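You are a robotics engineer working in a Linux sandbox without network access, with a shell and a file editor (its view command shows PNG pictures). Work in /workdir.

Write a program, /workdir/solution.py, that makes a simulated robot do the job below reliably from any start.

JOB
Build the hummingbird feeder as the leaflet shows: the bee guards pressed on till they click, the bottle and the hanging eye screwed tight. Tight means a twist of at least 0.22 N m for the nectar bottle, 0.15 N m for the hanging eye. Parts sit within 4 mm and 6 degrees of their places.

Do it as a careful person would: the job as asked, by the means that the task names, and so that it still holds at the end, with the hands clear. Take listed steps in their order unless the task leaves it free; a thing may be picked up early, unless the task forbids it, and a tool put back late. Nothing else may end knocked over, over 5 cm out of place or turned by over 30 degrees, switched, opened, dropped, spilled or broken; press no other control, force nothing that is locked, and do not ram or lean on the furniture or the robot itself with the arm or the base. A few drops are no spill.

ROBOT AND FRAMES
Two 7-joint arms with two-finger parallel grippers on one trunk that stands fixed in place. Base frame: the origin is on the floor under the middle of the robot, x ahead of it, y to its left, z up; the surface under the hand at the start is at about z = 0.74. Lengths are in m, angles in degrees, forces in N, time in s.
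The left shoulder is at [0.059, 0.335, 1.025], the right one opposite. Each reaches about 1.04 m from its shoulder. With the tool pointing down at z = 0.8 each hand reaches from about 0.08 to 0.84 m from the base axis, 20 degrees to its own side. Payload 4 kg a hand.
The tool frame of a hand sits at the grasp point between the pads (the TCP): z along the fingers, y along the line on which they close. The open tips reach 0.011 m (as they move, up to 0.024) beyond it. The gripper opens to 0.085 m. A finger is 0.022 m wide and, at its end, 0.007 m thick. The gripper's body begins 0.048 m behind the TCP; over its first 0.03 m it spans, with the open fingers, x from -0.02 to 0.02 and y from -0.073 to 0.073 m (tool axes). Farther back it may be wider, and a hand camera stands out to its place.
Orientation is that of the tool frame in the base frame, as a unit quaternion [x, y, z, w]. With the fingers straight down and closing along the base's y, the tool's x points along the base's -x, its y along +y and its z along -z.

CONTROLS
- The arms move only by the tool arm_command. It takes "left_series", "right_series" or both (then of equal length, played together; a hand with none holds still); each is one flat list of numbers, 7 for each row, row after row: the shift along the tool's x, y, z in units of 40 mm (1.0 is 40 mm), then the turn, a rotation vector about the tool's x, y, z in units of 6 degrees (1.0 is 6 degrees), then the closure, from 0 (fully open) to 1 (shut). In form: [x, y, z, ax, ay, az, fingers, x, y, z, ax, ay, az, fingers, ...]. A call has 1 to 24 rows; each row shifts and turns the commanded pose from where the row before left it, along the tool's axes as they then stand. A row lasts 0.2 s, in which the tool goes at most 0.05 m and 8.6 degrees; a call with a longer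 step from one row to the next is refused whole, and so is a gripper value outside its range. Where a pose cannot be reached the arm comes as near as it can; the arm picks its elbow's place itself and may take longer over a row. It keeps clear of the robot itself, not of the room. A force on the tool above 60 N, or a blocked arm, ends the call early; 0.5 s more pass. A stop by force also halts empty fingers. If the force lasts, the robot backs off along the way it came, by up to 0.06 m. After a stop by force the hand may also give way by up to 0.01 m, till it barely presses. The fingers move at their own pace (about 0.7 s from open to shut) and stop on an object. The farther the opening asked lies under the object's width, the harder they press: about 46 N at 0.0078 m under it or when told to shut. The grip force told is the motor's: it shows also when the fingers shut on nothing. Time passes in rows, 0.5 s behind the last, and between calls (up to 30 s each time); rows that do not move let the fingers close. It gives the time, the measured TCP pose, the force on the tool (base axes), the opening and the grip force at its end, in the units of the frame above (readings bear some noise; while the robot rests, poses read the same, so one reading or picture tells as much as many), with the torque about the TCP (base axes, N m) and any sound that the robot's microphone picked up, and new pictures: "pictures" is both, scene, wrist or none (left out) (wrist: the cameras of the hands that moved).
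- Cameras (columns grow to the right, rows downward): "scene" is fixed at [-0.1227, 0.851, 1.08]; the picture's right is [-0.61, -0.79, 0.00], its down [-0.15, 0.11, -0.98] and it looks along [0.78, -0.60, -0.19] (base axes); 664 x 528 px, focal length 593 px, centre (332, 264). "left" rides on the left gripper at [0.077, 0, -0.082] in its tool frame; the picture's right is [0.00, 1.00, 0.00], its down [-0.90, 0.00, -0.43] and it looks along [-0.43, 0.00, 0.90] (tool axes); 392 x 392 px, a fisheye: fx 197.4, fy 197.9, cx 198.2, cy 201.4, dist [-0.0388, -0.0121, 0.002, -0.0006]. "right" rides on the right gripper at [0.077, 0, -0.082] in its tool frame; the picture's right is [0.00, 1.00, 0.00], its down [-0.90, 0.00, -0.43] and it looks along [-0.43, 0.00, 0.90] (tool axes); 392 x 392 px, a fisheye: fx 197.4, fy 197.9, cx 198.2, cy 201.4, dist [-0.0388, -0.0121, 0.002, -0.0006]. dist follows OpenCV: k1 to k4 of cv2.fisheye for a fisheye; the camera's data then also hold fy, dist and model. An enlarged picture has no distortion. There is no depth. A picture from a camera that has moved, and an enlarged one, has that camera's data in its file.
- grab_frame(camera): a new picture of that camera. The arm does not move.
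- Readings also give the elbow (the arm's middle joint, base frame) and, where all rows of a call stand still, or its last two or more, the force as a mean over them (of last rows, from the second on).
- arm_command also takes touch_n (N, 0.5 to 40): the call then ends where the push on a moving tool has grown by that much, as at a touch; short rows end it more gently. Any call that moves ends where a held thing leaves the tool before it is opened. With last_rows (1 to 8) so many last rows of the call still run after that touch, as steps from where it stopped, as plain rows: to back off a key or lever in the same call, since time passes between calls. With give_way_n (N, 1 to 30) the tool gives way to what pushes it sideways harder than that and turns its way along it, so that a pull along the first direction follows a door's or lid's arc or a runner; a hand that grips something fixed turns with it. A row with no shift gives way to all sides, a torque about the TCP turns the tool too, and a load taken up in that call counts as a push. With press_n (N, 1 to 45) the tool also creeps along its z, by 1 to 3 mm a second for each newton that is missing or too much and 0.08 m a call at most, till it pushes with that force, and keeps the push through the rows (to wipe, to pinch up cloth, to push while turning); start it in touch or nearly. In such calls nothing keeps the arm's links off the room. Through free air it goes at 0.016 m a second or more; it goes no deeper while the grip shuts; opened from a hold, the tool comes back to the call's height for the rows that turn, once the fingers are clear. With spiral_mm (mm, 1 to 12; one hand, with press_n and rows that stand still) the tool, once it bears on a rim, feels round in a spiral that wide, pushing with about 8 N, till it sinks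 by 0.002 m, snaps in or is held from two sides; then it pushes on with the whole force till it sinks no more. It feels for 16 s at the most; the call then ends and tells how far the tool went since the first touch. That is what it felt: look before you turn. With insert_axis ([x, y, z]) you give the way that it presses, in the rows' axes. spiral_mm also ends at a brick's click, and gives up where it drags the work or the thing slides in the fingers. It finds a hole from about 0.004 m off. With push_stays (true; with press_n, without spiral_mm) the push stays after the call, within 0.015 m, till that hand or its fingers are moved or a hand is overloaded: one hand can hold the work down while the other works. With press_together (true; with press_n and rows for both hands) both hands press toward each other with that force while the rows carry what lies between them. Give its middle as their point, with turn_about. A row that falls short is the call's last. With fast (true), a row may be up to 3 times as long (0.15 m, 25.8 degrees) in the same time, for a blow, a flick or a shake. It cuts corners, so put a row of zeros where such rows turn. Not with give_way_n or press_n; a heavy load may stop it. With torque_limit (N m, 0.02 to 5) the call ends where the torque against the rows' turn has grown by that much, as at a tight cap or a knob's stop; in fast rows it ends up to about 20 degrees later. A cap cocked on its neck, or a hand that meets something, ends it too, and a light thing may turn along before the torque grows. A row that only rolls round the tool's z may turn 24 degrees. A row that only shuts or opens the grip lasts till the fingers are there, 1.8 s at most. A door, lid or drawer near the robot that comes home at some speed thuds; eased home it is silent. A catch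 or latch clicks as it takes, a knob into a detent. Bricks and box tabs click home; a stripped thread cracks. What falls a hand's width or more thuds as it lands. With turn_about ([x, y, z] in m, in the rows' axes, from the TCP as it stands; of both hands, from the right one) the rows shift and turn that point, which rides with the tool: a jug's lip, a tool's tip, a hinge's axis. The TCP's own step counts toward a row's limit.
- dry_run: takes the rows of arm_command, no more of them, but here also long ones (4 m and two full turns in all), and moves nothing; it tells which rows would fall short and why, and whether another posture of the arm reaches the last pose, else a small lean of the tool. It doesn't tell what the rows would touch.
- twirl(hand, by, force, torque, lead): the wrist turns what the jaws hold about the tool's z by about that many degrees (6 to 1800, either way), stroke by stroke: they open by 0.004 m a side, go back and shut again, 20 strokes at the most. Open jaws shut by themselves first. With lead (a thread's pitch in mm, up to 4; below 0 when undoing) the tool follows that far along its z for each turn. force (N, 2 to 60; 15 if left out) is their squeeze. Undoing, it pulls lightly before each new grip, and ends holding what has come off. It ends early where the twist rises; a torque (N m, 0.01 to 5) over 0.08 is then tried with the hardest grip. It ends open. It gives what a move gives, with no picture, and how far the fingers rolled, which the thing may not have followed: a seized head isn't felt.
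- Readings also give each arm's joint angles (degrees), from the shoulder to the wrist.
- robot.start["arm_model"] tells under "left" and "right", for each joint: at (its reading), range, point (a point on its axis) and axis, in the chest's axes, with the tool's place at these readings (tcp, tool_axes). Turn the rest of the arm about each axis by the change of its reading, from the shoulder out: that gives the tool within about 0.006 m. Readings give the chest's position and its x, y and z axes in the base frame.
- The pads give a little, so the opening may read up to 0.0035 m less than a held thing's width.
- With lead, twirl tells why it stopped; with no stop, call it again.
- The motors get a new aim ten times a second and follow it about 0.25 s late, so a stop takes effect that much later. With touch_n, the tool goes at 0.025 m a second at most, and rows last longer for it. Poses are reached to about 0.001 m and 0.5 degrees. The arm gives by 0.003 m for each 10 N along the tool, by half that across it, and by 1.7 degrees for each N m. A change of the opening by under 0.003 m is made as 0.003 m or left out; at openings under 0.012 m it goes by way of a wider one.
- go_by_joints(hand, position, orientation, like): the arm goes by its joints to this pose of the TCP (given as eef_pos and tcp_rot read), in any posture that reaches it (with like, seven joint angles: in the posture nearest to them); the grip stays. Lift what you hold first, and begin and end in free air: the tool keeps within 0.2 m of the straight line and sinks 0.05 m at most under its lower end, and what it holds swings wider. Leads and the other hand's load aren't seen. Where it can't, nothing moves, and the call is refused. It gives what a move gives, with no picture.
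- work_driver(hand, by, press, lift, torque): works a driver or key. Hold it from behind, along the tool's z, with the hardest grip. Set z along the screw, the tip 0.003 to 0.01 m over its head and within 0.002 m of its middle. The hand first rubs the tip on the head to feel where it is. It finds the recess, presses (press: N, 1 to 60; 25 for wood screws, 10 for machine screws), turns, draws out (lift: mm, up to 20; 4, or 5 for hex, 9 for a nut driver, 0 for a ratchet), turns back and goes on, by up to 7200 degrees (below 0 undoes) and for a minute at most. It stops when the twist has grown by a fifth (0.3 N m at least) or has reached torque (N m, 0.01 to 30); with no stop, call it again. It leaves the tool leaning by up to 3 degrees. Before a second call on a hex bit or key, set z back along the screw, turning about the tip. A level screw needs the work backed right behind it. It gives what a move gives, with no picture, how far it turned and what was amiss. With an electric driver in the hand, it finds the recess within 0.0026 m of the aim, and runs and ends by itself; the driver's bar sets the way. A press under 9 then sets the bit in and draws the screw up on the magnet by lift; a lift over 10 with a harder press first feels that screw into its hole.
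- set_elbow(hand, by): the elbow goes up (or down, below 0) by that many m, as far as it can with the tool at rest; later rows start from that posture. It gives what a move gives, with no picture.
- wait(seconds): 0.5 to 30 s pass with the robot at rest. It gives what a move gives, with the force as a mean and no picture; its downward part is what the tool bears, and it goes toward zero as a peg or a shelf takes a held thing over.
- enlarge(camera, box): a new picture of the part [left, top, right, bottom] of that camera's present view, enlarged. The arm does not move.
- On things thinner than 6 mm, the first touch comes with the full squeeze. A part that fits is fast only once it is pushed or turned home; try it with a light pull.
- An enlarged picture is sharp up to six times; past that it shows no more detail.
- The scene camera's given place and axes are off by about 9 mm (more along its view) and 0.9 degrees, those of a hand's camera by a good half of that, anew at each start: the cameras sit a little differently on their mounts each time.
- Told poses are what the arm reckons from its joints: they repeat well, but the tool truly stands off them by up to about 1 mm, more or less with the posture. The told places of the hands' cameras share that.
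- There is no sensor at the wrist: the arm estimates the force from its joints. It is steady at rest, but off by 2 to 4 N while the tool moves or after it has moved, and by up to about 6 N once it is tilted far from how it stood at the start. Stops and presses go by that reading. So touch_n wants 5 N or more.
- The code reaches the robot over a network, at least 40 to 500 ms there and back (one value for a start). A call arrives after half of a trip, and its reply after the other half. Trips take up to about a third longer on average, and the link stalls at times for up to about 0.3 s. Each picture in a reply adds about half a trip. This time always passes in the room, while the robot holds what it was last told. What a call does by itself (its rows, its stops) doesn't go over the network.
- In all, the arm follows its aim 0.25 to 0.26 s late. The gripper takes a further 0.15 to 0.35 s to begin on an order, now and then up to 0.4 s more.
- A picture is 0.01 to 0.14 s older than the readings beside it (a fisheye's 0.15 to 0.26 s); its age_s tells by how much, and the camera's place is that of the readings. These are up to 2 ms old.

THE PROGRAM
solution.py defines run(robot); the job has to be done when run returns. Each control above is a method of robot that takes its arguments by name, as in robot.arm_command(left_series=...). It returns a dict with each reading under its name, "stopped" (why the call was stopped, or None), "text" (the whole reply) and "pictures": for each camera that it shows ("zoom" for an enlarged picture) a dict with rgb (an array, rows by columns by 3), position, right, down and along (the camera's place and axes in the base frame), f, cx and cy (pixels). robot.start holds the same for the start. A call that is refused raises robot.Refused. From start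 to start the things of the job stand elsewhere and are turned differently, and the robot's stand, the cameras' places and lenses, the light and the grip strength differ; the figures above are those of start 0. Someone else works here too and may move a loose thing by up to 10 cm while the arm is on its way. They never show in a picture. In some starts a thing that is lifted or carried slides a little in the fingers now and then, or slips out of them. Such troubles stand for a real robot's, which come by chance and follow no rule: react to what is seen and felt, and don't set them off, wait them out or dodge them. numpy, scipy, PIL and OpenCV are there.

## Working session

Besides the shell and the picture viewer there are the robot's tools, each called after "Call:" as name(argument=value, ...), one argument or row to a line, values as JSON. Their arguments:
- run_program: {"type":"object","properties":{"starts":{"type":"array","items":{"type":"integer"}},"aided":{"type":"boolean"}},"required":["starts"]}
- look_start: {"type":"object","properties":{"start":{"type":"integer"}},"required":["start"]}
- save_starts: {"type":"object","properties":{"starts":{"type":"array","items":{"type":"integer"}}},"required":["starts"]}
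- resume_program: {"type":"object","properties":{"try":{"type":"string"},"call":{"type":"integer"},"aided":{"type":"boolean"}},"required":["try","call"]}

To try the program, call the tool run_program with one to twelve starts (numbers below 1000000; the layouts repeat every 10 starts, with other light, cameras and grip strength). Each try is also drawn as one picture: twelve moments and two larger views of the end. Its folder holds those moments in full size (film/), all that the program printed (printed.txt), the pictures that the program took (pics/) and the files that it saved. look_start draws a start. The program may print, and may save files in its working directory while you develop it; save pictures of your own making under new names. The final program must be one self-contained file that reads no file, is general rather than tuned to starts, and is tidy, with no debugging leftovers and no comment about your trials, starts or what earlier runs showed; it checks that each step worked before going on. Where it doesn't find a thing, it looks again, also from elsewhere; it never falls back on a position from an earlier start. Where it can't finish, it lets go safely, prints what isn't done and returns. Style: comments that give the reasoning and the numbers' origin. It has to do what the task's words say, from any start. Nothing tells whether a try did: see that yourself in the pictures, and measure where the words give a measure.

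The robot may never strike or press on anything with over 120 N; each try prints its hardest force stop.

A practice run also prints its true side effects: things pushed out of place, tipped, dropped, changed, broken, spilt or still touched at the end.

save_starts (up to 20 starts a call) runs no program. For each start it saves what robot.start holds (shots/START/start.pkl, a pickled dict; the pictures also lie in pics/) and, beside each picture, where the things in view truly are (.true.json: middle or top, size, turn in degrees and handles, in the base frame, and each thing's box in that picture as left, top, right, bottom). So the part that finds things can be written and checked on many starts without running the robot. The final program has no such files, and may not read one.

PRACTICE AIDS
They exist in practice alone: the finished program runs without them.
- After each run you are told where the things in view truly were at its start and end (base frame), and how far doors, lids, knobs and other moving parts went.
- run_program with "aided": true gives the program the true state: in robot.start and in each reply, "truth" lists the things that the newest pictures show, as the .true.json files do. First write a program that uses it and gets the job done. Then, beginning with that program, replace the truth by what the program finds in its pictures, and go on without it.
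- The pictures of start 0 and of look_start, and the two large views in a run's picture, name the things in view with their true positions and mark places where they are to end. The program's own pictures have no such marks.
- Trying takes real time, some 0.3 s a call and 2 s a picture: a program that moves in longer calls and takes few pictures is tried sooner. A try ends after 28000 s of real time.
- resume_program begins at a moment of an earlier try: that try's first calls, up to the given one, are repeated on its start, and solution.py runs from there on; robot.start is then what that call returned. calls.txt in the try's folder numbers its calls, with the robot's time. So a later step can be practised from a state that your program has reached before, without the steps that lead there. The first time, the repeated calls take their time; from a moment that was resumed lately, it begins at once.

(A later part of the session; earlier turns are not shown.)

```bash
cd /workdir; cp bak/solution_035.py solution.py; cat src/6_plan.py
```

```text
# ---------------------------------------------------------------- planning

HOVER = 0.06   # from this far over a grasp, the camera sees the part between the open fingers
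LIFT = 0.036   # so high, the feeder passes over a flower that stands on its edge
FAR_TILTS = (32, 45, 55)   # leaning out so far, a hand reaches the back of the table


@dataclass
class Grasp:
    arm: Arm
    part: Part
    grip: Grip
    tool: Pose
    cost: float
    style: tuple = ()    # grasps of one style differ only by a turn about the part's axis
    goal: Pose = None    # where the part goes from there ...
    seat: Pose = None    # ... and, if that is on the feeder, the same in the base's frame

    @cached_property
    def hold(self):
        return self.tool.inverse() @ self.part.pose

    @property
    def tilt(self):
        return round(float(np.degrees(np.arctan2(self.tool.R[2, 0], -self.tool.R[2, 2]))))


def pads_at(contact, side, tilt, depth, width):
    """The tool's pose that centres the pads on the contact point, with their lowest corner so far under it."""
    R, slope, sign = aim(side, tilt), np.tan(np.radians(max(abs(tilt), 0.01))), np.copysign(1, tilt)
    # At the height of the contact a pad, 22 mm wide, reaches this far behind and ahead of its corner.
    behind = depth * slope
    ahead = min(depth / slope, 0.022 * np.hypot(1, slope) - behind)
    corner = contact - UP * depth - level(side) * sign * (ahead - behind) / 2
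    return Pose(corner + R @ [0.011 * sign, 0, -fingertip(width)], R)


def reach(tilt):
    """How far from its shoulder a hand works at ease on the table: 0.66 m, and more as its fingers tilt outward."""
    return 0.66 + Arm.HAND * np.sin(np.radians(tilt))


def withdrawn(tool, kind, rise=0.04):
    """Where the fingers are clear of that kind of part: straight up, or back along themselves if they lie flat."""
    return tool + (UP * rise if tool.lean > 140 else -tool.axis * (0.035 + kind.shape.radius / 2))


class Planner:
    """Chooses grasps, places and ways that the arms can reach and that keep clear of everything."""

    def __init__(self, room, fitter, helper):
        self.room, self.fitter, self.helper = room, fitter, helper   # the fitter is the arm that mounts the parts
        self.random, self.doubt = np.random.default_rng(0), 0
        self.detour = 0.4   # the cost of any grasp but the one that the hand hovers over
        self.home = None    # where the feeder belongs, while it is set aside

    def whim(self):
        """A random cost that grows with each failure, so that the next try goes about it differently."""
        return min(0.3 * self.doubt, 1.2) * self.random.random()

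    def crowding(self, *parts):
        """A function that tells the cost of how near the hand comes to things other than these parts."""
        tiers = [(cost, self.room.relief(margin, self.room.others(*parts)))
                 for margin, cost in ((0.012, 0), (0.005, 0.25), (0.0025, 1))]

        def cost(opening, *tools):
            points = np.vstack([tool(hand_points(opening)) for tool in tools])
            return next((cost for cost, relief in tiers if self.room.headroom(relief, points) > 0), np.inf)
        return cost

    def route(self, arm, end):
        """Poses that lead straight up, in an arch over everything on the way, and straight down to the end."""
        poses, cloud = arm.between(arm.goal, end), arm.cloud()
        relief = self.room.relief(0.028, self.room.others(arm.load))   # over half the step between the poses
        relief += (relief > TABLE + MM) * (arm.load.kind.sag if arm.load else 0)
        # The floor clears a lying bottle that was not seen. The bottle itself is kept low, as a fall would topple it.
        floor, smoothing = (0.012, 1) if arm.carries(BOTTLE_KIND) else (0.046, len(poses) ** 2)
        relief = np.maximum(relief, TABLE + floor)
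        heights = np.array([pose.p[2] + max(0, 0.014 - self.room.headroom(relief, pose(cloud))) for pose in poses])
        for _ in range(smoothing):
            heights[1:-1] = np.maximum(heights[1:-1], (heights[:-2] + heights[2:]) / 2)
        poses = [Pose(pose.p * FLAT + UP * height, pose.R) for pose, height in zip(poses, heights)]
        return poses + [end] * int(heights[-1] > end.p[2] + MM)

    def raised(self, arm, pose):
        """The pose, raised as far as needed to keep the hand well clear."""
        relief = self.room.relief(0.03, self.room.others(arm.load))
        return pose + UP * max(0, 0.02 - self.room.headroom(relief, pose(arm.cloud())))

    def vantage(self, arm, point, distance):
        """An easy pose from which to look down on the point."""
        poses = [self.raised(arm, arm.viewpoint(point, arm.heading(point) + side, tilt, distance))
                 for side in (0, -40, 40) for tilt in (25, 5, 45)]
        return min(poses, key=lambda pose: arm.strain(pose) + self.whim())

    def tour(self, arm, point):
        """Poses that see the point from far and near on two sides, leaning outward if it is far off; or None."""
        heading = arm.heading(point)
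        # In the far views it is once left and once right in the picture, which tells the camera's roll.
        upright = [arm.viewpoint(point - aside * level(heading), heading + side, 0, far)
                   for side, far, aside in ((-90, 0.27, 0.07), (-90, 0.15, 0), (90, 0.15, 0), (90, 0.27, 0.07))]
        tours = ([self.raised(arm, pose.turned(level(heading - 90) * lean, point)) for pose in upright]
                 for lean in range(0, 41, 10))
        return next((poses for poses in tours if arm.strain(*poses) < np.inf), None)

    def grasps(self, arm, part, more_tilts):
        lean = swing(UP, part.pose.axis) * part.upright   # the hand leans with a ring that hangs askew
        pose, floor = part.pose.turned(-lean, part.pose.p), part.floor
        if part.upright:
            grip = part.kind.carry if more_tilts and part.kind.carry else part.kind.upright
            grips, sides, tilts = [grip], pose.yaw + grip.first + np.arange(0, 360, grip.step), grip.tilts + more_tilts
        else:
            # The fingers close across the axis and lean so that they end up leaning as much the other way.
            grips = [part.kind.inverted] if pose.lean > 130 and part.kind.inverted else part.kind.lying
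            tilts = (45, 57, 35, 20, 0, -15, -30)
            sides = azimuth(pose.axis) + np.arange(0, 360, 180 if pose.lean < 170 else 30)
        for grip, (k, side), (rank, tilt) in product(grips, enumerate(sides), enumerate(tilts)):
            # A ring is taken by its left and right wall in turn, which keeps the perch's spokes out of the way.
            contact = pose(UP * grip.at * MM) - (-1) ** k * grip.aside * MM * level(side - 90)
            square = pads_at(contact, side, tilt, min(grip.depth * MM, contact[2] - floor - 0.4 * MM), grip.width * MM)
            for bank in grip.banks:
                tool = square.turned(level(side) * bank, contact).turned(lean, pose.p)
                elsewhere = not arm.goal.near(tool + UP * HOVER, 0.02, 10)
                cost = (0.15 * rank + grips.index(grip) + abs(bank) / 5 + arm.strain(tool, tool + UP * (HOVER + 0.01))
                        + elsewhere * (self.detour + self.whim()))
                if cost < np.inf:
                    yield Grasp(arm, part, grip, tool, cost, (tilt, bank, k % 2, grip))

    def choose(self, arms, parts, onward, more_tilts=()):
        """The best grasp of one of these parts, counting the cost of the best goal that onward() gives for it."""
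        options = [grasp for arm in arms for part in parts for grasp in self.grasps(arm, part, more_tilts)]
        crowding = {part: self.crowding(part) for part in parts}
        own = {part: self.room.relief(0.003, [part]) for part in parts}
        best, ahead = None, {}
        for grasp in sorted(options, key=lambda grasp: grasp.cost):
            if best and grasp.cost > best.cost:
                break
            points = hand_points(grasp.grip.wide)
            if self.room.headroom(own[grasp.part], grasp.tool(points[points[:, 2] < -0.047])) < 0:
                continue
            grasp.cost += crowding[grasp.part](grasp.grip.wide, grasp.tool)
            style = (grasp.arm, grasp.style)
            if grasp.cost < np.inf and style not in ahead:
                ahead[style] = onward(grasp, crowding[grasp.part], best.cost - grasp.cost if best else np.inf)
            grasp.cost += ahead.get(style, 0)
            if grasp.cost < (best.cost if best else np.inf):
                best = grasp
        return best if best and onward(best, crowding[best.part]) < np.inf else None

    def next_move(self, parts):
        """Takes one of the parts to the feeder, or else to where that can be done."""
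        upright = [part for part in parts if part.upright]
        ranked = sorted(parts, key=lambda part: apart(part.middle, self.fitter.shoulder) + 0.3 * self.whim())
        return self.choose([self.fitter], upright, self.onto_feeder) or self.relocation(ranked)

    def relocation(self, parts, arms=None):
        """Takes the first of the parts that either hand can take to a free place."""
        grasps = (self.choose(arms or [self.fitter, self.helper], [part], self.onto_table, FAR_TILTS) for part in parts)
        return next(filter(None, grasps), None)

    def clearance(self, parts):
        """The same, but by the fitter if it can: the helper would only put the part between the hands again."""
        return self.relocation(parts, [self.fitter]) or self.relocation(parts)

    def blockers(self, parts):
        """The loose parts that hem these in or, if they can be taken, that fill the space between the hands."""
        free = self.choose([self.fitter, self.helper], parts, lambda *_: 0, FAR_TILTS)
        places = np.array([[0.6, 0, 0]] if free else [part.middle for part in parts])
        gaps = {other: np.linalg.norm((other.points[:, None] - places) * FLAT, axis=-1).min()
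                for other in self.room.loose() if other not in parts}
        near = [other for other in gaps if gaps[other] < 0.1]
        return sorted(near, key=lambda other: gaps[other] + 0.05 * self.whim())

    def pluck(self, part):
        """Takes a part to a free place just as it lies, from any side that lets the fingers down to its middle."""
        wide = round(2 * part.kind.shape.radius / MM) + 14
        if wide * MM > Arm.FULL_OPENING:   # a long part has to be taken across its axis
            return None if part.upright else self.relocation([part])
        grip, crowding = Grip(0, 0, wide - 6, wide, None, give=wide - 8), self.crowding(part)
        relief = np.maximum(self.room.relief(0.0025, self.room.others(part)) - 2 * MM, TABLE)
        points = np.vstack([hand_points(wide), hand_points(wide // 2)])
        for arm in (self.fitter, self.helper):
            options = []
            for side, tilt in product(range(0, 360, 15), (0, 15) + FAR_TILTS):
                tool = pads_at(part.middle, side, tilt, 0.008, wide / 2 * MM)
                rise = max(0, 0.5 * MM - self.room.headroom(relief, tool(points)))
                cost = rise / 0.002 + tilt / 40 + arm.strain(tool, tool + UP * (HOVER + 0.01)) + self.whim()
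                if rise < 0.007 and cost < np.inf:
                    options.append(Grasp(arm, part, grip, tool + UP * rise, cost))
            for grasp in sorted(options, key=lambda grasp: grasp.cost)[:3]:
                if self.onto_table(grasp, crowding) < np.inf:
                    return grasp
        return None

    def refuge(self, tool, point):
        """The shortest shift that takes the feeder, lifted by the tool, to a free place 35 mm clear of the point."""
        room, centre = self.room, self.room.one(BASE_KIND).pose.p
        heights, crowding = room.relief(0, room.loose()), self.crowding(*room.mounted(*KINDS))
        gap, lane, edge = (cv2.distanceTransform(np.uint8(mask), cv2.DIST_L2, 5) * room.CELL - RING_RADIUS
                           for mask in (heights < TABLE + MM, heights < TABLE + LIFT, room.top))
        places = room.grid(4).reshape(-1, 3)
        places = places[(gap[room.cells(places)] > 0.008) & (edge[room.cells(places)] > 0)]
        for place in sorted(places, key=lambda place: apart(place, centre)):
            end = tool + (place - centre) * FLAT
            if (apart(place, point) > RING_RADIUS + 0.035 and lane[room.cells(np.linspace(centre, place))].min() > 0
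                    and self.fitter.strain(end, end + UP * LIFT) < 0.9 and crowding(85, end) == 0):
                return end.p - tool.p
        raise Trouble('there is no free place for the feeder')

    def in_place(self, parts):
        return self.choose([self.fitter], parts, lambda *_: 0)

    def berth(self, distance=0.64):
        """Where the feeder stands once it is drawn to within that distance of the fitter's shoulder."""
        place = self.room.one(BASE_KIND).pose.p if self.home is None else self.home
        return place - level(self.fitter.heading(place)) * max(0, apart(place, self.fitter.shoulder) - distance)

    def off_berth(self, points):
        """How far the points lie outside the ring, where the feeder stands or is to stand."""
        places = np.linspace(self.room.one(BASE_KIND).pose.p, self.berth(), 4)
        return np.linalg.norm((points[:, None] - places) * FLAT, axis=-1).min(axis=1) - RING_RADIUS

    def intruders(self):
        """The parts that lie there. The bottle can be taken from one direction only, and wants room for a finger."""
        return [part for part in self.room.loose() if part.kind is not RING_KIND and part.floor < TABLE + 0.005
                and self.off_berth(part.points).min() < (0.03 if part.kind is BOTTLE_KIND else 0.01)]

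    def free_seats(self, kind):
        """The places on the base that still want a part of that kind."""
        places = [POST_CIRCLE * level(72 * k) for k in range(5)] if kind.count == 5 else [np.zeros(3)]
        return [Pose(place + UP * kind.fitting.seat * MM) for place in places
                if all(apart(place, part.seat.p) > 0.02 for part in self.room.mounted(kind))]

    def onto_feeder(self, grasp, crowding, limit=np.inf):
        """Gives the grasp its best seat, and tells the cost of that if it is under the limit."""
        arm, kind, base = grasp.arm, grasp.part.kind, self.room.one(BASE_KIND).pose
        fitting, best = kind.fitting, limit
        low = UP * (fitting.entered - 4 - fitting.seat) * MM
        high = UP * ((fitting.clear + 10 - fitting.seat) * MM + kind.sag)
        for place in self.free_seats(kind):
            # Spokes go in line with the posts, and a petal points outward; the other parts may face any way.
            for turn in range(0, 360, 72 if kind.shape.period == 72 else 15):
                seat = Pose(place.p, spin(UP * turn))
                tool = base @ seat @ grasp.hold.inverse()
                cost = arm.strain(tool + low, tool + high) + self.whim()
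                if cost < best:
                    cost += crowding(fitting.release, tool + low)
                if cost < best:
                    best, grasp.seat, grasp.goal = cost, seat, base @ seat
        return best if best < limit else np.inf

    def spots(self, arm, part):
        """The best free places on the table for that part, each with its cost."""
        room, radius = self.room, np.linalg.norm(part.kind.shape.corners * FLAT, axis=1).max()
        places = room.grid(12).reshape(-1, 3)
        gap, edge = (cv2.distanceTransform(np.uint8(mask), cv2.DIST_L2, 5)[room.cells(places)] * room.CELL - radius
                     for mask in (room.relief(0, room.others(part)) < TABLE + MM, room.top))
        from_fitter, from_helper, from_part = (np.linalg.norm((places - point) * FLAT, axis=1)
                                               for point in (self.fitter.shoulder, self.helper.shoulder, part.middle))
        good = ((gap > 0.015) & (edge > 0.04) & (self.off_berth(places) > radius + 0.04)
                & (from_part > 0.05 * (part.pose.lean < 20))
                & (from_fitter < reach(part.kind.upright.tilts[0] if part.pose.lean < 20 else 40)))
        tall = part.kind.shape.middle[2]   # a tall part is in the hand's way farther off, and rolls far if it falls
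        cost = (np.abs(from_fitter - 0.56) / 0.25 + from_part / 0.6
                + (ramp(-gap, -0.06 - tall, -0.015) + ramp(-edge, -0.11 - tall, -0.04)) * (1 + 25 * tall))
        if arm is self.fitter:   # the little space that both hands reach is kept free for handing parts over
            cost += 0.5 * (from_helper < 0.7) + np.maximum(from_fitter - 0.62, 0) / 0.1
        else:
            cost += np.maximum(from_helper - 0.62, 0) / 0.1
        spots = []
        for entry in sorted(zip(cost[good], places[good]), key=lambda entry: entry[0]):
            if len(spots) < 24 and all(apart(entry[1], place) > 0.045 for _, place in spots):
                spots.append(entry)
        return spots

    def righting(self, grip, pose, crowding):
        """The cost of standing a part up that lies at that pose. The helper would have to do it on the spot."""
        side, tilt = azimuth(-pose.axis), 45 if pose.lean < 95 else 57
        before = pads_at(pose(UP * grip.at * MM), side, tilt, grip.depth * MM, grip.width * MM)
        after = Pose(pose.p * FLAT + UP * TABLE, spin(swing(pose.axis, UP)) @ pose.R) @ pose.inverse() @ before
        for extra, arm, tools in ((0, self.fitter, [before]), (1, self.helper, [before, after])):
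            cost = arm.strain(before + UP * HOVER, *tools)
            if cost < np.inf:
                return extra + cost + crowding(grip.wide, *tools)
        return np.inf

    def onto_table(self, grasp, crowding, limit=np.inf):
        """Gives the grasp a goal on the table from which the fitter can go on, and tells the cost of that."""
        arm, part, best = grasp.arm, grasp.part, limit
        shape, axis = part.kind.shape, part.pose.axis
        lean = np.degrees(np.arctan2(-axis @ level(grasp.tool.yaw), axis[2]))
        lean = np.copysign(180, grasp.tilt) if abs(lean) > 170 else lean
        # A part on its head is righted in two goes. One that cannot be righted is laid so that it can be.
        ways = [(0, lean - np.copysign(85, lean) * (abs(lean) > 130))]
        ways += [(4, lean - np.copysign(part.kind.settled(abs(lean)), lean))] * int(20 < abs(lean) < 170)
        stances = []
        for (cost, turn), side in product(ways, range(0, 360, 20)):
            goal = shape.lying_as(aim(side, grasp.tilt - turn) @ grasp.hold.R, np.zeros(3), TABLE)
            tool = goal @ grasp.hold.inverse()
            # Where the fingertips end up lower than a small part, it is let go that little over the table.
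            lift = max(0, TABLE + 0.0003 - tool(hand_points(grasp.grip.wide))[:, 2].min())
            if lift < 0.008:
                stances.append((cost + lift / 0.004, goal + UP * lift, tool + UP * lift))
        near = self.room.relief(0.01, self.room.others(part))
        for (place_cost, place), (way_cost, goal, tool) in product(self.spots(arm, part), stances):
            goal, tool, cost = goal + place * FLAT, tool + place * FLAT, place_cost + way_cost + self.whim()
            if goal.lean < 20 and apart(place, self.fitter.shoulder) > reach(part.kind.upright.tilts[0]):
                continue
            if cost < best:
                cost += arm.strain(tool, tool + UP * HOVER, withdrawn(tool, part.kind))
            if cost < best and goal.lean > 20:
                cost += self.righting(part.kind.lying[0], goal, crowding)
            if cost < best:
                cost += crowding(grasp.grip.wide, tool, withdrawn(tool, part.kind))
            if cost < best and self.room.headroom(near, goal(shape.corners)) > -MM:
                best, grasp.seat, grasp.goal = cost, None, goal
        return best if best < limit else np.inf

    def anchor(self, arm, kind):
        """The best grasp of a mounted part of that kind by which to hold the whole feeder."""
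        grip, centre, options = kind.anchor, self.room.one(BASE_KIND).pose.p, []
        for part in self.room.mounted(kind):
            contact, crowding = part.pose(UP * grip.at * MM), self.crowding(part)
            sides = [azimuth(centre - contact)] if kind.count > 1 else arm.heading(centre) + np.arange(-60, 61, 12)
            for side, (rank, tilt) in product(sides, enumerate(grip.tilts)):
                tool = pads_at(contact, side, tilt, grip.depth * MM, grip.width * MM)
                tools = (tool, withdrawn(tool, kind))
                cost = (0.5 * rank + abs(nearest(side - arm.heading(centre), 0)) / 90 + arm.strain(*tools)
                        + crowding(grip.wide, *tools) + self.whim())
                options.append(Grasp(arm, part, grip, tool, cost))
        best = min(options, key=lambda grasp: grasp.cost)
        return best if best.cost < np.inf else None
```

```bash
cd /workdir; sed -n 1,420p src/7_job.py
```

```text
# ---------------------------------------------------------------- handling

class Hands:
    """Finding, taking and putting down. The left hand mounts; the right one fetches from afar and holds."""
    # Four enlargements that together cover the table in front of a hand, in fisheye pixels.
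    TILES = [(79, 116, 208, 253), (93, 43, 207, 134), (188, 116, 318, 253), (190, 43, 304, 134)]

    def __init__(self, robot):
        self.link, self.room = Link(robot), Room()
        self.left, self.right = Arm(self.link, 'left'), Arm(self.link, 'right')
        self.plan = Planner(self.room, self.left, self.right)
        self.mishap = None   # the place where a step last went wrong

    @property
    def base(self):
        return self.room.one(BASE_KIND)

    def go(self, arm, end):
        if arm.goal.near(end, 0.015, 12):
            if not arm.goal.near(end, 0.0025, 2):
                arm.glide(end)
            return
        step = 0.016 if arm.carries(BOTTLE_KIND) else 0.048   # flung, it would roll off the table
        way = self.plan.route(arm, end)
        if arm.reaches(way):
            arm.glide(*way, step=step)
            if arm.load or abs(arm.roll_over) < 95:
                return
        self.unwind(arm)
        way = self.plan.route(arm, end)
        if not arm.reaches(way):
            raise Trouble(f'the {arm.name} hand finds no way')
        arm.glide(*way, step=step)

    def unwind(self, arm):
        """Stops high over the table and gets the elbow up and the wrist to mid-range, which opens most ways."""
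        hub = Pose(np.array([0.58, 0.33 * arm.side, 1.08]), aim(0, 25))
        ways = [self.plan.route(arm, end) for end in (hub, Pose(hub.p, arm.goal.R))]
        ways += [[arm.goal + UP * rise] for rise in (0.3, 0.2, 0.12)]
        way = next(filter(arm.reaches, ways), None)
        if way is None:
            raise Trouble(f'the {arm.name} arm is stuck')
        arm.glide(*way)
        arm.jump(hub)

    def park(self, arm):
        rest = Pose(np.array([0.4, 0.56 * arm.side, 1.0]), aim(20 * arm.side))
        if not arm.goal.near(rest, 0.03, 12):
            self.go(arm, rest)

    def travel(self, arm, end):
        """Goes there once the other hand, unless it holds something, is out of the way."""
        other = self.right if arm is self.left else self.left
        if other.grasp is None:
            self.park(other)
        self.go(arm, end)

    def scan(self, arm):
        return [arm.picture(box) for box in self.TILES] + [arm.picture()]

    def take_in(self, views):
        for view in views:
            self.room.chart(view)
        for view in sorted(views, key=lambda view: view.lens is not None):   # the sharp ones first
            self.room.notice(view)

    def survey(self):
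        """Maps the table and corrects the places of both hand cameras."""
        self.room.forget()
        self.left.jump(lookout(0.5, 0.42))
        self.right.jump(lookout(0.5, -0.2))
        views = {}
        for arm in (self.left, self.right):
            arm.gains = arm.gains * arm.picture().balance()
            views[arm] = self.scan(arm)
        self.take_in(views[self.left] + views[self.right])
        self.calibrate(self.right)
        self.travel(self.left, lookout(0.5, 0.14))
        views[self.left] += self.scan(self.left)
        self.take_in(views[self.left][-5:])
        self.calibrate(self.left)
        self.room.forget()
        for arm, seen in views.items():
            for view in seen:
                view.mount(arm.mount)
        self.take_in(views[self.left] + views[self.right])
        self.find(BASE_KIND)
        self.base.seat = Pose(np.zeros(3))

    def calibrate(self, arm):
        """Sees one flat part from near and far and from opposite sides; only the true mount makes them agree."""
        marks = [part for part in self.room.loose(FLOWER_KIND) + self.room.loose(GASKET_KIND) if part.pose.lean < 20]
        marks.sort(key=lambda part: abs(apart(part.middle, arm.shoulder) - 0.5) + 0.08 * (part.kind is GASKET_KIND))
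        for mark in marks:
            shape, poses = mark.kind.shape, self.plan.tour(arm, mark.middle)
            if poses is None:
                continue
            views = [arm.look(mark.middle, 0.06)]
            for pose in poses:
                self.travel(arm, pose)
                views.append(arm.look(mark.middle, 0.05))
            # An error along the camera's axis makes the mark look higher or lower than it is.
            turns, spread = range(0, 72, 12) if shape.period else (0,), [0.02, 0.02, 0.015, 0, 0, 15]
            fits = [fit(view, shape, mark.pose, 0.03, turns, spread) for view in views]
            fits, mount = [found for found in fits if found.support > 0.45], arm.mount
            if len(fits) < 4:
                self.room.notice(arm.picture())
                continue
            # The views have to agree on which petal is which, so all take their turn from the clearest one.
            clearest = max(fits, key=lambda found: found.support).pose
            fits = [fit(found.edges.view, shape, Pose(found.pose.p, clearest.R), 0.003, spread=spread)
                    for found in fits]
            fits = [found for found in fits if found.edges]
            pose = Pose(clearest.p * FLAT + UP * mark.floor, clearest.R)
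            for _ in range(3):
                mount, pose, miss = calibrate([found.edges for found in fits], pose, mount)
                fits = [fit(found.edges.view, shape, pose, 0.003) for found in fits]
                fits = [found for found in fits if found.support > 0.4]
                if len(fits) < 4:
                    break
            if len(fits) >= 4 and miss < 1.5:
                arm.mount = mount
                return
        if self.plan.doubt < 4:   # in the end it makes do with the mount as told
            raise Trouble(f'the {arm.name} camera could not be checked')

    def find(self, kind):
        """The loose parts of that kind. If none is known, both hands look over the table from ever new places."""
        for x, y in product((0.52, 0.63), (0.14, 0.45, -0.15, -0.4)):
            if self.room.loose(kind):
                break
            arm = self.left if y > 0 else self.right
            self.travel(arm, lookout(x, y + 0.08 * self.plan.whim()))
            self.take_in(self.scan(arm))
        parts = self.room.loose(kind)
        if not parts:
            raise Trouble(f'no {kind.name} is to be seen')
        return [part for part in parts if part.floor > TABLE + 0.005] or parts   # first what lies on the feeder

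    def overlook(self, point, doubtful=()):
        """Looks at that place and round it from higher up, and gives the arm that did.

        The doubtful parts are known afterwards only if they have been seen anew.
        """
        arm = self.left if apart(point, self.left.shoulder) < apart(point, self.right.shoulder) + 0.2 else self.right
        self.travel(arm, self.plan.vantage(arm, point, 0.3))
        arm.grip(arm.FULL_OPENING)   # they hide the least so
        if apart(point, self.base.pose.p) < 0.2:
            self.track(arm)
        self.room.parts = self.room.others(*doubtful)
        self.room.notice(arm.look(point, 0.14))
        self.room.notice(arm.picture())
        return arm

    def review(self):
        """Looks at all loose parts afresh, as some may have been pushed away unseen and others be listed twice."""
        left = self.room.loose()
        while left:
            point = left[0].middle
            near = left[:1] + [part for part in left[1:] if np.linalg.norm(part.points - point, axis=1).max() < 0.11]
            left = [part for part in left if part not in near]
            with suppress(*FAILURES):
                self.overlook(point, near)
        if self.room.misses(BOTTLE_KIND):   # standing, it is in the way of the hands
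            self.find(BOTTLE_KIND)

    def stray(self, kind, place):
        """A part of that kind that lies near that place in a way that no fit explains. Two views tell how high."""
        arm = self.overlook(place)
        far = arm.look(place, 0.18 if kind is BOTTLE_KIND else 0.14)
        first = self.room.stray(far, kind)
        if first is None or not self.room.misses(kind):
            return None
        if kind is BOTTLE_KIND:
            return self.fallen_bottle(arm, far, far.meet(first, TABLE + 0.055))
        point = far.meet(first, TABLE + 0.025)
        self.go(arm, self.plan.vantage(arm, point, 0.18))
        near = arm.look(point, kind.shape.radius + 0.025)
        second = self.room.stray(near, kind)
        if second is None:
            return None
        floor = TABLE + DECK * (apart(point, self.base.pose.p) < DECK_RADIUS - 0.005)
        height = min(floor + np.arange(4, 40) * MM,
                     key=lambda z: np.hypot(apart(far.meet(first, z), near.meet(second, z)), 0.1 * (z - floor - 0.012)))
        return Part(kind, Pose(near.meet(second, height) - kind.shape.middle))

    def fallen_bottle(self, arm, above, point):
        """The bottle near that point, however it lies, measured from above and from two sides; or None."""
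        views = [above]
        for pose in (self.plan.tour(arm, point) or [])[::3]:
            self.go(arm, pose)
            views.append(arm.look(point, 0.1))
        found = fit_fallen(views, point)
        if found.support < 0.35:   # over the feeder half of the wall shows its colour; gloss alone fills a fifth
            return None
        self.room.parts.append(Part(BOTTLE_KIND, found.pose))
        return self.room.parts[-1]

    def look_past(self, arm, part, margin):
        """A view of the base or its ring, without what the hand's load and the tall parts cover."""
        view = arm.look(part.middle, part.kind.shape.radius + margin)
        if arm.load:
            view.hide(arm.load.kind.shape, arm.pose @ arm.hold)
        for tall in self.room.mounted(BOTTLE_KIND, MOAT_KIND):
            view.hidden |= view.paint(tall.kind.shape.pieces, tall.pose, 2)
        return view

    def locate(self, arm, reach=0.012):
        """Finds the feeder in a new picture, by its ring once that is on, and tells whether it did."""
        guide = (self.room.mounted(RING_KIND) or [self.base])[0]
        view = self.look_past(arm, guide, reach)
        found = fit(view, self.room.marks(BASE) if guide is self.base else RING, guide.pose, reach, range(-36, 36, 6))
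        askew = guide is not self.base and hanging(view, guide.middle, found)
        if askew and reach > 0.1:   # in a narrower search, a ring that was merely moved can pass for that
            guide.pose, guide.seat, guide.done = askew.pose, None, False
            raise Trouble('the perch ring has come out of its seat')
        if askew or found.support < 0.45 or found.seen < 40:
            return False
        self.room.move_base(found.pose @ guide.seat.inverse())
        return True

    def track(self, arm):
        """Finds the feeder from where the hand is, or else from higher up and as far off as it may have been moved."""
        if not self.locate(arm):
            self.go(arm, self.plan.vantage(arm, self.base.middle, 0.3))
            self.locate(arm, 0.11)
            if not self.locate(arm, 0.02):
                raise Trouble('the feeder is not where it was')

    def confirm(self, arm, part):
        """Measures the part from close by, and notes whatever else has changed round it."""
        kind = part.kind
        if part.floor > TABLE + 0.005:
            self.track(arm)
        self.room.notice(arm.picture())
        if part in self.room.parts:
            view = arm.look(part.middle, kind.shape.radius + 0.015)
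            if part.seat is not None:
                found = fit(view, kind.face(part.pose), part.pose, 0.004, range(-90, 90, 15))
            else:
                # A long part that lies half under the hand could be taken the wrong way round afresh.
                known = fit(view, kind.shape, part.pose, 0.01) if kind.leans[0] and part.pose.lean > 20 else Fit(None)
                found = identify(view, kind, view.project(part.middle), part.floor, 0.012, known)
            if found.support > 0.3:
                part.pose, part.sharpness = found.pose, view.scale(part.middle)
                return
            if part.seat is None:
                self.room.parts.remove(part)
                pixel = self.room.stray(view, kind)
                if pixel is not None and self.plan.doubt:   # it is there, but leans on something
                    self.pluck(Part(kind, Pose(view.meet(pixel, TABLE + 0.01) - kind.shape.middle)))
        raise Trouble(f'the {kind.name} is not where it was seen')

    def take(self, parts, decide):
        """Takes one of the parts as decide() plans it, before and after a close look. Gives the grasp, or None."""
        grasp = decide(parts)
        for look in range(4):
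            if grasp is None:
                return None
            self.plan.detour = 0.4 * 3 ** look   # so that it does not waver between two grasps that are about as good
            arm, part, planned = grasp.arm, grasp.part, grasp.tool
            arm.asked = grasp.grip.wide * MM
            self.travel(arm, planned + UP * HOVER)
            self.confirm(arm, part)
            grasp = decide([part])
            if grasp and grasp.arm is arm and grasp.tool.near(planned, 0.012, 12):
                self.pick_up(grasp)
                return grasp
        raise Trouble(f'the {part.kind.name} looks different each time')

    def pick_up(self, grasp):
        arm = grasp.arm
        self.close(grasp, grasp.tool + UP * HOVER)
        arm.load, arm.hold = grasp.part, arm.pose.inverse() @ grasp.part.pose
        arm.hold.p[1] = grasp.hold.p[1]   # the fingers centre it

    def close(self, grasp, start):
        """Feels its way from the start to the grasp and shuts the fingers."""
        arm, name = grasp.arm, grasp.part.kind.name
        arm.asked = grasp.grip.wide * MM
        self.travel(arm, start)
        if abs(arm.opening - arm.asked) > 0.004:
            arm.grip(arm.asked)
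        arm.grasp = grasp
        if not arm.feel(grasp.tool, 0.003):
            raise Trouble(f'the fingers met something on their way to the {name}')
        if grasp.grip.gauged:
            self.gauge(grasp)
        if grasp.grip.tight is None:
            arm.pinch()
        else:
            arm.grip(grasp.grip.tight * MM)
        if not arm.holds(grasp.grip):
            raise Trouble(f'the fingers missed the {name}')

    def gauge(self, grasp):
        """Sets the fingertips' height from a touch of the table, as told poses are off by up to 1 mm."""
        arm, tool = grasp.arm, grasp.tool
        gap = tool.p[2] - fingertip(arm.opening) - grasp.part.floor
        arm.push(-UP * (gap + 0.004))
        tool += UP * (arm.pose.p[2] + gap - self.plan.whim() * MM - tool.p[2])
        for above in (0.004, 0.0015, 0):   # the last steps go one way, as a joint that reverses sticks
            arm.glide(tool + UP * above)

    def let_go(self, arm):
        """Opens the fingers and draws them back."""
        grip, part = arm.grasp.grip, arm.grasp.part
        on_feeder = part.seat is not None and grip is part.kind.upright
        arm.relax()
        arm.load = None
        arm.grip((part.kind.fitting.release if on_feeder else grip.wide) * MM)
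        arm.grasp = None
        # A bottle on the table stands up to 52 mm over the fingertips, which may narrow as the next move begins.
        arm.glide(withdrawn(arm.goal, part.kind, HOVER if part.seat is None else 0.04))

    def set_down(self, grasp):
        arm, part = grasp.arm, grasp.part
        tool = grasp.goal @ arm.hold.inverse()
        self.travel(arm, tool + UP * (0.03 if grasp.grip.tight is None else 0.015))   # it may hang any way down
        arm.feel(tool + -UP * 0.004, 0.007, 0.004)
        lean = part.kind.settled(grasp.goal.lean)
        yaw = azimuth(grasp.goal.axis) if lean else grasp.goal.yaw
        part.pose, part.sharpness = part.kind.shape.resting(grasp.goal(part.kind.shape.middle), TABLE, lean, yaw), 0
        self.let_go(arm)

    def pluck(self, part):
        """Moves the part to a free place without regard to how it lies, and tells whether there was a way to."""
        grasp = self.plan.pluck(part)
        if grasp:
            self.pick_up(grasp)
            self.set_down(grasp)
            self.overlook(grasp.goal.p, [part])
        return grasp is not None

    def free(self, arm, here):
        """Gets the hand empty and clear. A loose part goes to a free place on the table, or else down right here."""
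        part = arm.load
        if part and part.seat is None:
            if not arm.holds(arm.grasp.grip):
                self.room.parts = self.room.others(part)   # it fell, and has to be found anew
                arm.load = None
            else:
                part.pose = arm.pose @ arm.hold
                grasp = Grasp(arm, part, arm.grasp.grip, arm.pose, 0)
                if not here and self.plan.onto_table(grasp, self.plan.crowding(part)) < np.inf:
                    return self.set_down(grasp)
                arm.feel(arm.goal + -UP * (part.floor - TABLE + 0.005), np.inf)
                part.pose = arm.pose @ arm.hold
        if arm.grasp:
            self.let_go(arm)

    def recover(self):
        """Frees both hands and looks at the place where the step went wrong."""
        busy = min((self.left, self.right), key=lambda arm: (arm.grasp is None, arm.pose.p[2]))
        self.mishap = busy.pose.p * FLAT + UP * TABLE
        for arm in (self.right, self.left):
            for attempt in range(6):
                with suppress(*FAILURES):
                    self.free(arm, attempt > 2)
                    break
        if self.left.grasp is None and self.right.grasp is None and self.room.mounted(BASE_KIND):
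            with suppress(*FAILURES):
                self.overlook(self.mishap)
            with suppress(*FAILURES):
                if self.plan.doubt % 4 == 2:
                    self.review()


def lookout(x, y):
    return Pose(np.array([x, y, 1.04]), aim(0, 25))


# --------------------------------------------------------------------- job

@dataclass(frozen=True)
class Thread:
    pitch: float
    angle: float     # from the first touch to the seat
    step: float      # degrees between two torque readings
    anchor: Kind     # the part by which the other hand holds the feeder


# Held by a guard the feeder gives way, so the steps can be longer than when it is held by the bottle.
THREADS = {BOTTLE_KIND: Thread(0.003, 720, 4, GUARD_KIND), EYE_KIND: Thread(0.001, 1440, 1.5, BOTTLE_KIND)}
# 0.22 and 0.15 N m are asked, but friction in the joints puts an arm's reading off by up to 0.25 N m. So a reading of
# TWIST counts only after that many degrees past the seat, each of which adds about 0.013 N m.
TWIST, PAST_SEAT = 0.42, 24


class Job(Hands):
    PATIENCE = 16   # failures in a row before it gives up
    # For a part that stands on the rim, in mm; the narrowest holes take their post from 0.7 mm off.
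    NUDGES = [(0, 0), (-1, 0), (1, 0), (0, 1), (0, -1), (0, 0)]

    def build(self):
        """Works through the leaflet, and gives the kinds of part that are not done."""
        steps = {BASE_KIND: self.begin, RING_KIND: self.fit_ring, GASKET_KIND: self.fit_gasket,
                 FLOWER_KIND: self.fit_flower, GUARD_KIND: self.fit_guard, BOTTLE_KIND: self.fit_bottle,
                 MOAT_KIND: self.fit_moat, EYE_KIND: self.fit_eye}
        most = 0
        while True:
            undone = [kind for kind in steps if self.room.wants(kind)]
            if not undone or self.plan.doubt >= self.PATIENCE or self.left.grasp or self.right.grasp:
                return undone
            try:
                if self.plan.doubt % 4 and self.room.mounted(BASE_KIND):   # not always, as it may chase a shadow
                    self.rescue()
                steps[undone[0]]()
            except FAILURES as trouble:
                print(f'{undone[0].name}: {trouble}')
                self.plan.doubt += 1
                self.recover()
            # Once all parts of a kind are on, any other of that kind was a mistaken sighting.
            self.room.parts = [part for part in self.room.parts if part.seat is not None or self.room.wants(part.kind)]
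            done = sum(part.done for part in self.room.parts)
            if done > most:
                most, self.plan.doubt = done, 0

    def begin(self):
        self.survey()
```

```bash
cd /workdir; sed -n 420,833p src/7_job.py
```

```text
        self.survey()
        self.base.done = True

    def relocate(self, parts, decide):
        """Moves one of these parts to a free place on the table, and tells whether there was a way to."""
        grasp = self.take(parts, decide)
        if grasp:
            self.set_down(grasp)
        return grasp is not None

    def fetch(self, kind):
        """Gets a part of that kind into the left hand, upright and fit for a seat, and gives the grasp."""
        checked = False
        for _ in range(8):
            parts = self.find(kind)
            grasp = self.take(parts, self.plan.next_move)
            if grasp is None and not checked:   # they may lie otherwise than it seemed from afar
                checked = True
                for part in parts:
                    self.confirm(self.overlook(part.middle), part)
            elif grasp is None:
                self.dislodge(parts)
            elif grasp.seat is None:
                self.set_down(grasp)
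            else:
                return grasp
        raise Trouble('it cannot be brought to the feeder')

    def dislodge(self, parts):
        """Gets one of the parts, none of which can be taken the proper way, to lie differently or more freely."""
        if any(self.pluck(part) for part in parts):
            return
        for part in parts:
            if self.room.off_feeder(part.points) < 0.03:
                self.set_aside(part.middle)
                raise Trouble('the feeder was in the way')
        if not self.relocate(self.plan.blockers(parts), self.plan.clearance):
            raise Trouble('a part that is in the way cannot be moved')

    def rescue(self):
        """Gets missing parts that have fallen on the feeder, into its ring or on other parts back on the bare table."""
        for kind, place in product(KINDS, (self.base.middle, self.mishap)):
            part = self.stray(kind, place) if kind is not RING_KIND and self.room.misses(kind) else None
            if part is None:
                continue
            # Moving the feeder helps where its rim is in the way. Every third time, the fingers are not tried first.
            point = part.middle
            at_rim = (kind is not BOTTLE_KIND and apart(point, self.base.pose.p) > DECK_RADIUS - 0.005
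                      and self.room.off_feeder(point) < 0.08)
            plucked = (self.plan.doubt % 3 or not at_rim) and self.pluck(part)
            if at_rim and not plucked:
                self.set_aside(point)
            if (at_rim or plucked) and self.room.misses(kind):
                raise Trouble(f'the {kind.name} that fell is still missing')

    def set_aside(self, point):
        """Lifts the feeder off what lies at that point, in its ring or against it."""
        arm = self.left
        self.hold_feeder(arm, BOTTLE_KIND if self.room.mounted(BOTTLE_KIND) else BASE_KIND)
        shift = self.plan.refuge(arm.goal, point)
        if self.plan.home is None:
            self.plan.home = self.base.pose.p
        arm.glide(arm.goal + UP * LIFT, arm.goal + UP * LIFT + shift, step=0.008)
        self.room.move_base(self.base.pose + shift)
        arm.feel(arm.goal + -UP * (LIFT + 0.004), 0.007, 0.003)
        self.let_go(arm)
        self.overlook(point)

    def make_room(self):
        """Clears the table where the feeder stands and where it is to stand, as far out as its ring."""
        for _ in range(8):
            parts = self.plan.intruders()
            if not parts:
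                return
            if not self.relocate(parts, self.plan.relocation):
                self.dislodge(parts)

    def draw_near(self, limit):
        """Slides the feeder to within that distance of the left shoulder, where the upright hand reaches over it."""
        arm = self.left
        if apart(self.base.pose.p, arm.shoulder) < limit and self.plan.home is None:
            return
        self.make_room()
        self.travel(arm, self.plan.vantage(arm, self.base.middle, 0.22))
        self.track(arm)
        self.hold_feeder(arm, BOTTLE_KIND if self.room.mounted(BOTTLE_KIND) else BASE_KIND)
        shift = self.plan.berth(limit - 0.008) - self.base.pose.p
        arm.glide(arm.goal + shift, step=0.008)
        self.room.move_base(self.base.pose + shift)
        self.plan.home = None
        self.let_go(arm)
        self.track(arm)

    def hold_feeder(self, arm, kind):
        grasp = self.plan.anchor(arm, kind)
        if grasp is None:
            raise Trouble(f'the {arm.name} hand cannot get hold of the feeder')
        self.close(grasp, withdrawn(grasp.tool, kind))

    def line_up(self, grasp):
        """Holds the part just short of its seat, measures both from that one place and gives the seat's pose."""
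        arm, kind = grasp.arm, grasp.part.kind
        fitting = kind.fitting
        for _ in range(3):
            goal = self.base.pose @ grasp.seat
            tool = goal @ arm.hold.inverse() + UP * (fitting.clear - fitting.seat) * MM
            start = tool + -level(tool.yaw) * fitting.short * MM
            self.travel(arm, start)
            self.track(arm)
            if (self.base.pose @ grasp.seat).near(goal, 0.008, 8):
                break
            if kind is RING_KIND and self.plan.intruders():
                raise Trouble('the feeder has been moved up to other parts')
            self.plan.onto_feeder(grasp, self.plan.crowding(grasp.part))
        else:
            raise Trouble('the feeder does not stay in its place')
        if not arm.goal.near(start, 0.01, 10):
            self.go(arm, start)
        held, guess = arm.pose @ arm.hold, Pose(self.base.pose(grasp.seat.p * FLAT), self.base.pose.R)
        shape = kind.face(held)
        view = arm.look(held(shape.middle), shape.radius + 0.008)
        # The wide ring may droop in the fingers; the other parts keep the height and lean at which they were taken.
        spread = [0.005, 0.005, 0.003, 3, 3, 3] if kind is RING_KIND else None
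        found = fit(view, shape, held, 0.003 if kind is EYE_KIND else 0.006, spread=spread)
        # In the shade of the fingers, the eye and the bottle's cap show only about half of their outline.
        if found.support < (0.25 if kind in THREADS else 0.35) or not arm.holds(grasp.grip):
            raise Trouble('it has slid in the fingers')
        arm.hold = arm.pose.inverse() @ found.pose
        view = arm.look(guess(fitting.spigot.middle), 0.06 if kind is RING_KIND else 0.025)
        view.hide(kind.shape, found.pose)
        spigot = fit(view, fitting.spigot, guess, 0.005 if fitting.spigot in (NECK, STUD) else 0.0035)
        pose = spigot.pose if spigot.support > 0.35 else guess
        if fitting.spigot is NECK:
            self.room.shift_in_ring(pose)
        return pose @ Pose(grasp.seat.p * UP, grasp.seat.R)

    def insert(self, arm, goal, fitting):
        """Lowers the part onto that seat, and tells whether it went on."""
        def at(height):
            return goal.p * FLAT + UP * (TABLE + height * MM)

        arm.glide(*(Pose(at(height), goal.R) @ arm.hold.inverse() for height in (fitting.clear, fitting.top + 5)),
                  step=0.02)
        # A joint that reverses sticks briefly and throws the hand off by up to 1 mm, so it is set right on the way.
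        for height in (fitting.top + 3, fitting.top + 1.5):
            arm.glide(arm.goal + (at(height) - arm.pose(arm.hold.p)))
        end = arm.goal + -UP * (arm.pose(arm.hold.p) - at(fitting.entered - 10))[2]
        return arm.feel(end, 0.01, fitting.pace * MM)

    def put_on(self, kind):
        """Fetches a part and sets it on its seat. The left hand still holds it."""
        grasp = self.fetch(kind)
        arm, part = grasp.arm, grasp.part
        for nudge in self.NUDGES:
            goal = self.line_up(grasp) + aim(arm.goal.yaw) @ [*nudge, 0] * MM
            self.link.sounds = ''
            if self.insert(arm, goal, kind.fitting):
                part.seat, part.pose = grasp.seat, self.base.pose @ grasp.seat
                return part
            arm.glide(arm.goal + UP * 0.01)
        raise Trouble('it does not go on')

    def check(self, part, final=True):
        """Looks whether the part sits in its place. If it finally does not, it is loose again, unless screwed on."""
        arm, shape = self.left, part.kind.face(part.pose)
        self.track(arm)
        view = arm.look(part.pose(shape.middle), shape.radius + 0.012)
        found = fit(view, shape, part.pose, 0.005, shape.turns)
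        seen = found.support > 0.3
        part.done = seen and found.pose.near(part.pose, 0.004, 180 if part.wound else 4)
        if final and not part.done:
            if not part.wound:
                part.pose, part.seat, part.sharpness = found.pose if seen else part.pose, None, 0
            raise Trouble('it does not sit right')

    def press(self, arm, limit):
        """Pushes down, giving way sideways, until something clicks or the push reaches the limit in N."""
        for depth in [0.01] + [0.004] * 12:
            force = arm.read('wrist_force')
            if 'snap' in self.link.sounds or force[2] > limit:
                break
            arm.push(force * FLAT * 0.3 * MM * (force[2] > 10) - UP * depth)
        arm.relax()
        return 'snap' in self.link.sounds

    def touch_down(self, point, opening, turn=0):
        """Brings the left fingertips, that far apart, down on what lies at the point; tells the height they stop at."""
        arm, side = self.left, self.left.heading(point) + turn
        tools = [pads_at(point + UP * 0.003, side, tilt, 0.003, opening) for tilt in (0, 10, 20, 30)]
        tool = next((tool for tool in tools if arm.strain(tool, tool + UP * 0.04) < 0.8), tools[-1])
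        arm.asked = opening
        self.travel(arm, tool + UP * 0.025)
        arm.grip(opening)
        arm.glide(tool + UP * 0.021)
        arm.feel(tool + -UP * 0.004, 0.007)
        return arm.pose.p[2] - tool.p[2]

    def fit_ring(self):
        ring = self.room.one(RING_KIND)
        if ring is None or ring.seat is None:
            self.make_room()
            ring = self.put_on(RING_KIND)
            self.let_go(self.left)
        # From now on the ring shows where the feeder is, so its place on the base is measured with care.
        self.travel(self.left, self.plan.vantage(self.left, self.base.middle, 0.22))
        self.track(self.left)
        view = self.look_past(self.left, ring, 0.008)
        rim = fit(view, RING, ring.pose, 0.004)
        posts = fit(view, self.room.marks(POSTS), self.base.pose, 0.004, range(-36, 36, 3))
        if min(rim.support, posts.support) < 0.35:
            raise Trouble('the ring and the posts are not seen clearly')
        ring.pose = rim.pose
        self.room.shift_in_ring(posts.pose)
        # 6 degrees are allowed, but the loose ring lags by up to 2 more when the feeder turns along with a screw.
        if abs(nearest(ring.seat.yaw, 0, 72)) > 2.5:
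            ring.seat = None
            raise Trouble('its spokes are not in line with the posts')
        ring.done = True

    def fit_gasket(self):
        if not self.room.mounted(GASKET_KIND):
            self.draw_near(0.65)
            self.put_on(GASKET_KIND)
            self.let_go(self.left)
        # It was let go at the top of the neck and may have jammed there. Fingers astride the 26 mm neck push it home.
        arm, gasket = self.left, self.room.one(GASKET_KIND)
        self.track(arm)
        for turn in (0, 60, -60):
            neck = fit(arm.look(self.base.pose(NECK.middle), 0.025), NECK, self.base.pose, 0.005)
            if neck.support > 0.35:
                self.room.shift_in_ring(neck.pose)
            if self.touch_down(gasket.pose(UP * 0.006), 0.0305, turn) > 0.003:
                self.press(arm, 12)
            arm.grip(0.044)   # or they might pull it up again
            arm.glide(arm.goal + UP * 0.05)
            self.check(gasket, turn < 0)
            if gasket.done:
                return

    def fit_flower(self):
        flower = next((part for part in self.room.mounted(FLOWER_KIND) if not part.done), None)
        if flower is None:
            flower = self.put_on(FLOWER_KIND)
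            self.let_go(self.left)
        self.check(flower)

    def fit_guard(self):
        arm = self.left
        guard = next((part for part in self.room.mounted(GUARD_KIND) if not part.done), None)
        if guard is None:
            guard = self.put_on(GUARD_KIND)
            guard.done = self.press(arm, 44)   # more would slide it through the fingers
            self.let_go(arm)
        if not guard.done:
            self.travel(arm, self.plan.vantage(arm, guard.middle, 0.18))
            self.check(guard)
            guard.done, self.link.sounds = False, ''
            self.touch_down(guard.pose(UP * 0.016), 0)
            guard.done = self.press(arm, 50)   # the arm stops itself at 60 N
            arm.glide(arm.goal + UP * 0.03)
        if not guard.done:
            raise Trouble('it does not click')

    def fit_bottle(self):
        self.screw_on(BOTTLE_KIND)

    def fit_moat(self):
        if self.room.mounted(EYE_KIND):
            return self.centre_moat()
        if not self.room.mounted(MOAT_KIND):
            self.put_on(MOAT_KIND)
            self.let_go(self.left)
        self.check(self.room.one(MOAT_KIND))

    def fit_eye(self):
        eye = self.screw_on(EYE_KIND)
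        # 4 mm are allowed, and the measure is good to about 1 mm.
        if apart(*self.axes()) > min(3 + 0.3 * self.plan.doubt, 4) * MM:
            self.room.one(MOAT_KIND).done = eye.done = False
            self.retake(eye)
            self.hold_feeder(self.right, BOTTLE_KIND)
            self.wind(eye, -min(120, self.left.wrist + 160), 6)
            raise Trouble('the moat has wandered off its axis')

    def axes(self):
        """Where the axes of the eye and of the moat under it are, measured in one picture."""
        arm, eye, moat = self.left, self.room.one(EYE_KIND), self.room.one(MOAT_KIND)
        view = arm.look(moat.pose(UP * 0.02), 0.045)
        pose = fit(view, CROWN, eye.pose, 0.005, CROWN.turns).pose
        view.hide(EYE, pose)
        found = fit(view, MOAT, Pose(pose.p * FLAT + moat.pose.p * UP), 0.007)
        if found.support < 0.3:
            raise Trouble('the moat is not seen clearly')
        return pose.p, found.pose.p

    def centre_moat(self):
        """Pushes the moat back under the slackened eye, by shutting the fingers round it on the eye's axis."""
        arm, moat, grip = self.left, self.room.one(MOAT_KIND), MOAT_KIND.upright
        self.travel(arm, self.plan.vantage(arm, moat.middle, 0.16))
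        self.track(arm)
        axis, middle = self.axes()
        side = nearest(azimuth(middle - axis) + 90, arm.heading(axis), 180)
        tool = pads_at(axis * FLAT + moat.pose(UP * grip.at * MM) * UP, side, 0, grip.depth * MM, grip.width * MM)
        self.close(Grasp(arm, moat, grip, tool, 0), tool + UP * HOVER)
        self.let_go(arm)
        arm.glide(tool + UP * HOVER)   # past the top of the eye
        moat.done = True   # it is measured again once the eye is tight

    def screw_on(self, kind):
        """Screws a part on and makes it tight."""
        if self.room.mounted(kind):
            self.retake(self.room.one(kind))
        else:
            self.draw_near(0.666)
            self.reckon(self.put_on(kind), 0)
        part = self.left.load
        self.run_down(part)
        self.hold_feeder(self.right, THREADS[kind].anchor)
        self.tighten(part)
        self.let_go(self.left)
        self.let_go(self.right)
        self.check(part)
        return part

    def retake(self, part):
        self.draw_near(0.645)   # the hand has to get higher over it than when it brought it
        if not self.take([part], self.plan.in_place):
            raise Trouble('it cannot be taken hold of again')

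    def reckon(self, part, by):
        """Notes that the part has been turned on by that angle, and how high it now stands."""
        thread = THREADS[part.kind]
        part.wound += by
        part.seat = Pose(UP * (part.kind.fitting.seat * MM + thread.pitch * max(0, thread.angle - part.wound) / 360),
                         part.seat.R)

    def wind(self, part, by, rate=23):
        """Turns the part on by that angle, following its thread."""
        self.left.roll(by, THREADS[part.kind].pitch * by / 360, rate)
        self.reckon(part, by)

    def regrip(self, part):
        """Takes a new hold half a turn back, as high as the part now stands, and bears on it with a few N."""
        arm, foot = self.left, TABLE + part.seat.p[2]
        held = arm.pose @ arm.hold
        arm.grip(part.kind.fitting.release * MM)
        arm.roll(-180, arm.goal(arm.grasp.hold.p)[2] - foot)
        arm.grip(0)
        if not arm.holds(arm.grasp.grip):
            raise Trouble('the fingers missed it')
        arm.hold = arm.pose.inverse() @ Pose(held.p * FLAT + UP * foot, held.R)
        arm.push(-UP * 0.003)

    def run_down(self, part):
        """Screws the part on with one hand until it seats, which shows by the light feeder turning along."""
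        arm, thread = self.left, THREADS[part.kind]
        arm.push(-UP * 0.003)
        while part.wound < thread.angle - 61:
            if arm.wrist > 70:
                self.regrip(part)
            self.wind(part, min(thread.angle - 60 - part.wound, 100 - arm.wrist))
        # The rest goes slowly: a jerk would turn the loose ring and flowers on the base.
        self.locate(arm)
        for _ in range(18):
            if arm.wrist > 80:
                self.regrip(part)
            before = self.base.pose.yaw
            self.wind(part, 30, 6)
            if self.locate(arm) and nearest(self.base.pose.yaw - before, 0, 72) < -8:
                if arm.wrist > 50:
                    self.regrip(part)
                    self.locate(arm)
                return
        raise Trouble('its thread does not take')

    def tighten(self, part):
        """Turns on in small steps, against the right hand, until both arms feel the twist."""
        arm, holder, step = self.left, self.right, THREADS[part.kind].step
        lever = apart(holder.grasp.part.pose.p, self.base.pose.p)

        def borne():
            return -holder.read('torque')[2] - np.cross(holder.pose.p - arm.pose.p, holder.read('wrist_force'))[2]

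        def tight():
            backed = part.wound - seated >= PAST_SEAT and np.mean(holding[-4:]) > 0.7 * TWIST
            # The eye's flat loop prises the fingers apart from some 0.7 N m on.
            return np.mean(turning[-4:]) > TWIST + (0 if backed else 0.25) or arm.opening > opening + 1.5 * MM

        zero, rest, seated, opening = borne(), arm.read('wrist_force'), part.wound, arm.opening
        turning, holding = [0] * 4, [0] * 4   # single readings scatter by 0.1 N m, so four are averaged
        while not tight():
            if part.wound > seated + 150:
                raise Trouble('it does not get tight')
            if arm.wrist > 140:
                self.regrip(part)
            self.wind(part, step)
            turning.append(arm.read('torque')[2])
            # Held by one guard, the feeder also pushes the turning hand aside, with the twist over that lever.
            holding.append(max(borne() - zero, lever * apart(arm.read('wrist_force'), rest)))
        # The arms are wound up like springs, and would throw the feeder about if they let go now. They turn back
        # only until the twist is nearly gone, as a thread comes undone with a third of what tightened it.
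        for _ in range(3):
            self.wind(part, -step)
            if arm.read('torque')[2] < max(0.15, np.mean(turning[-4:]) - TWIST):
                break


def run(robot):
    job = Job(robot)
    undone = job.build()
    for arm in (job.right, job.left):
        with suppress(*FAILURES):
            job.park(arm)
    print('Not done: ' + ', '.join(kind.name for kind in undone) if undone else 'The feeder is built.')
```

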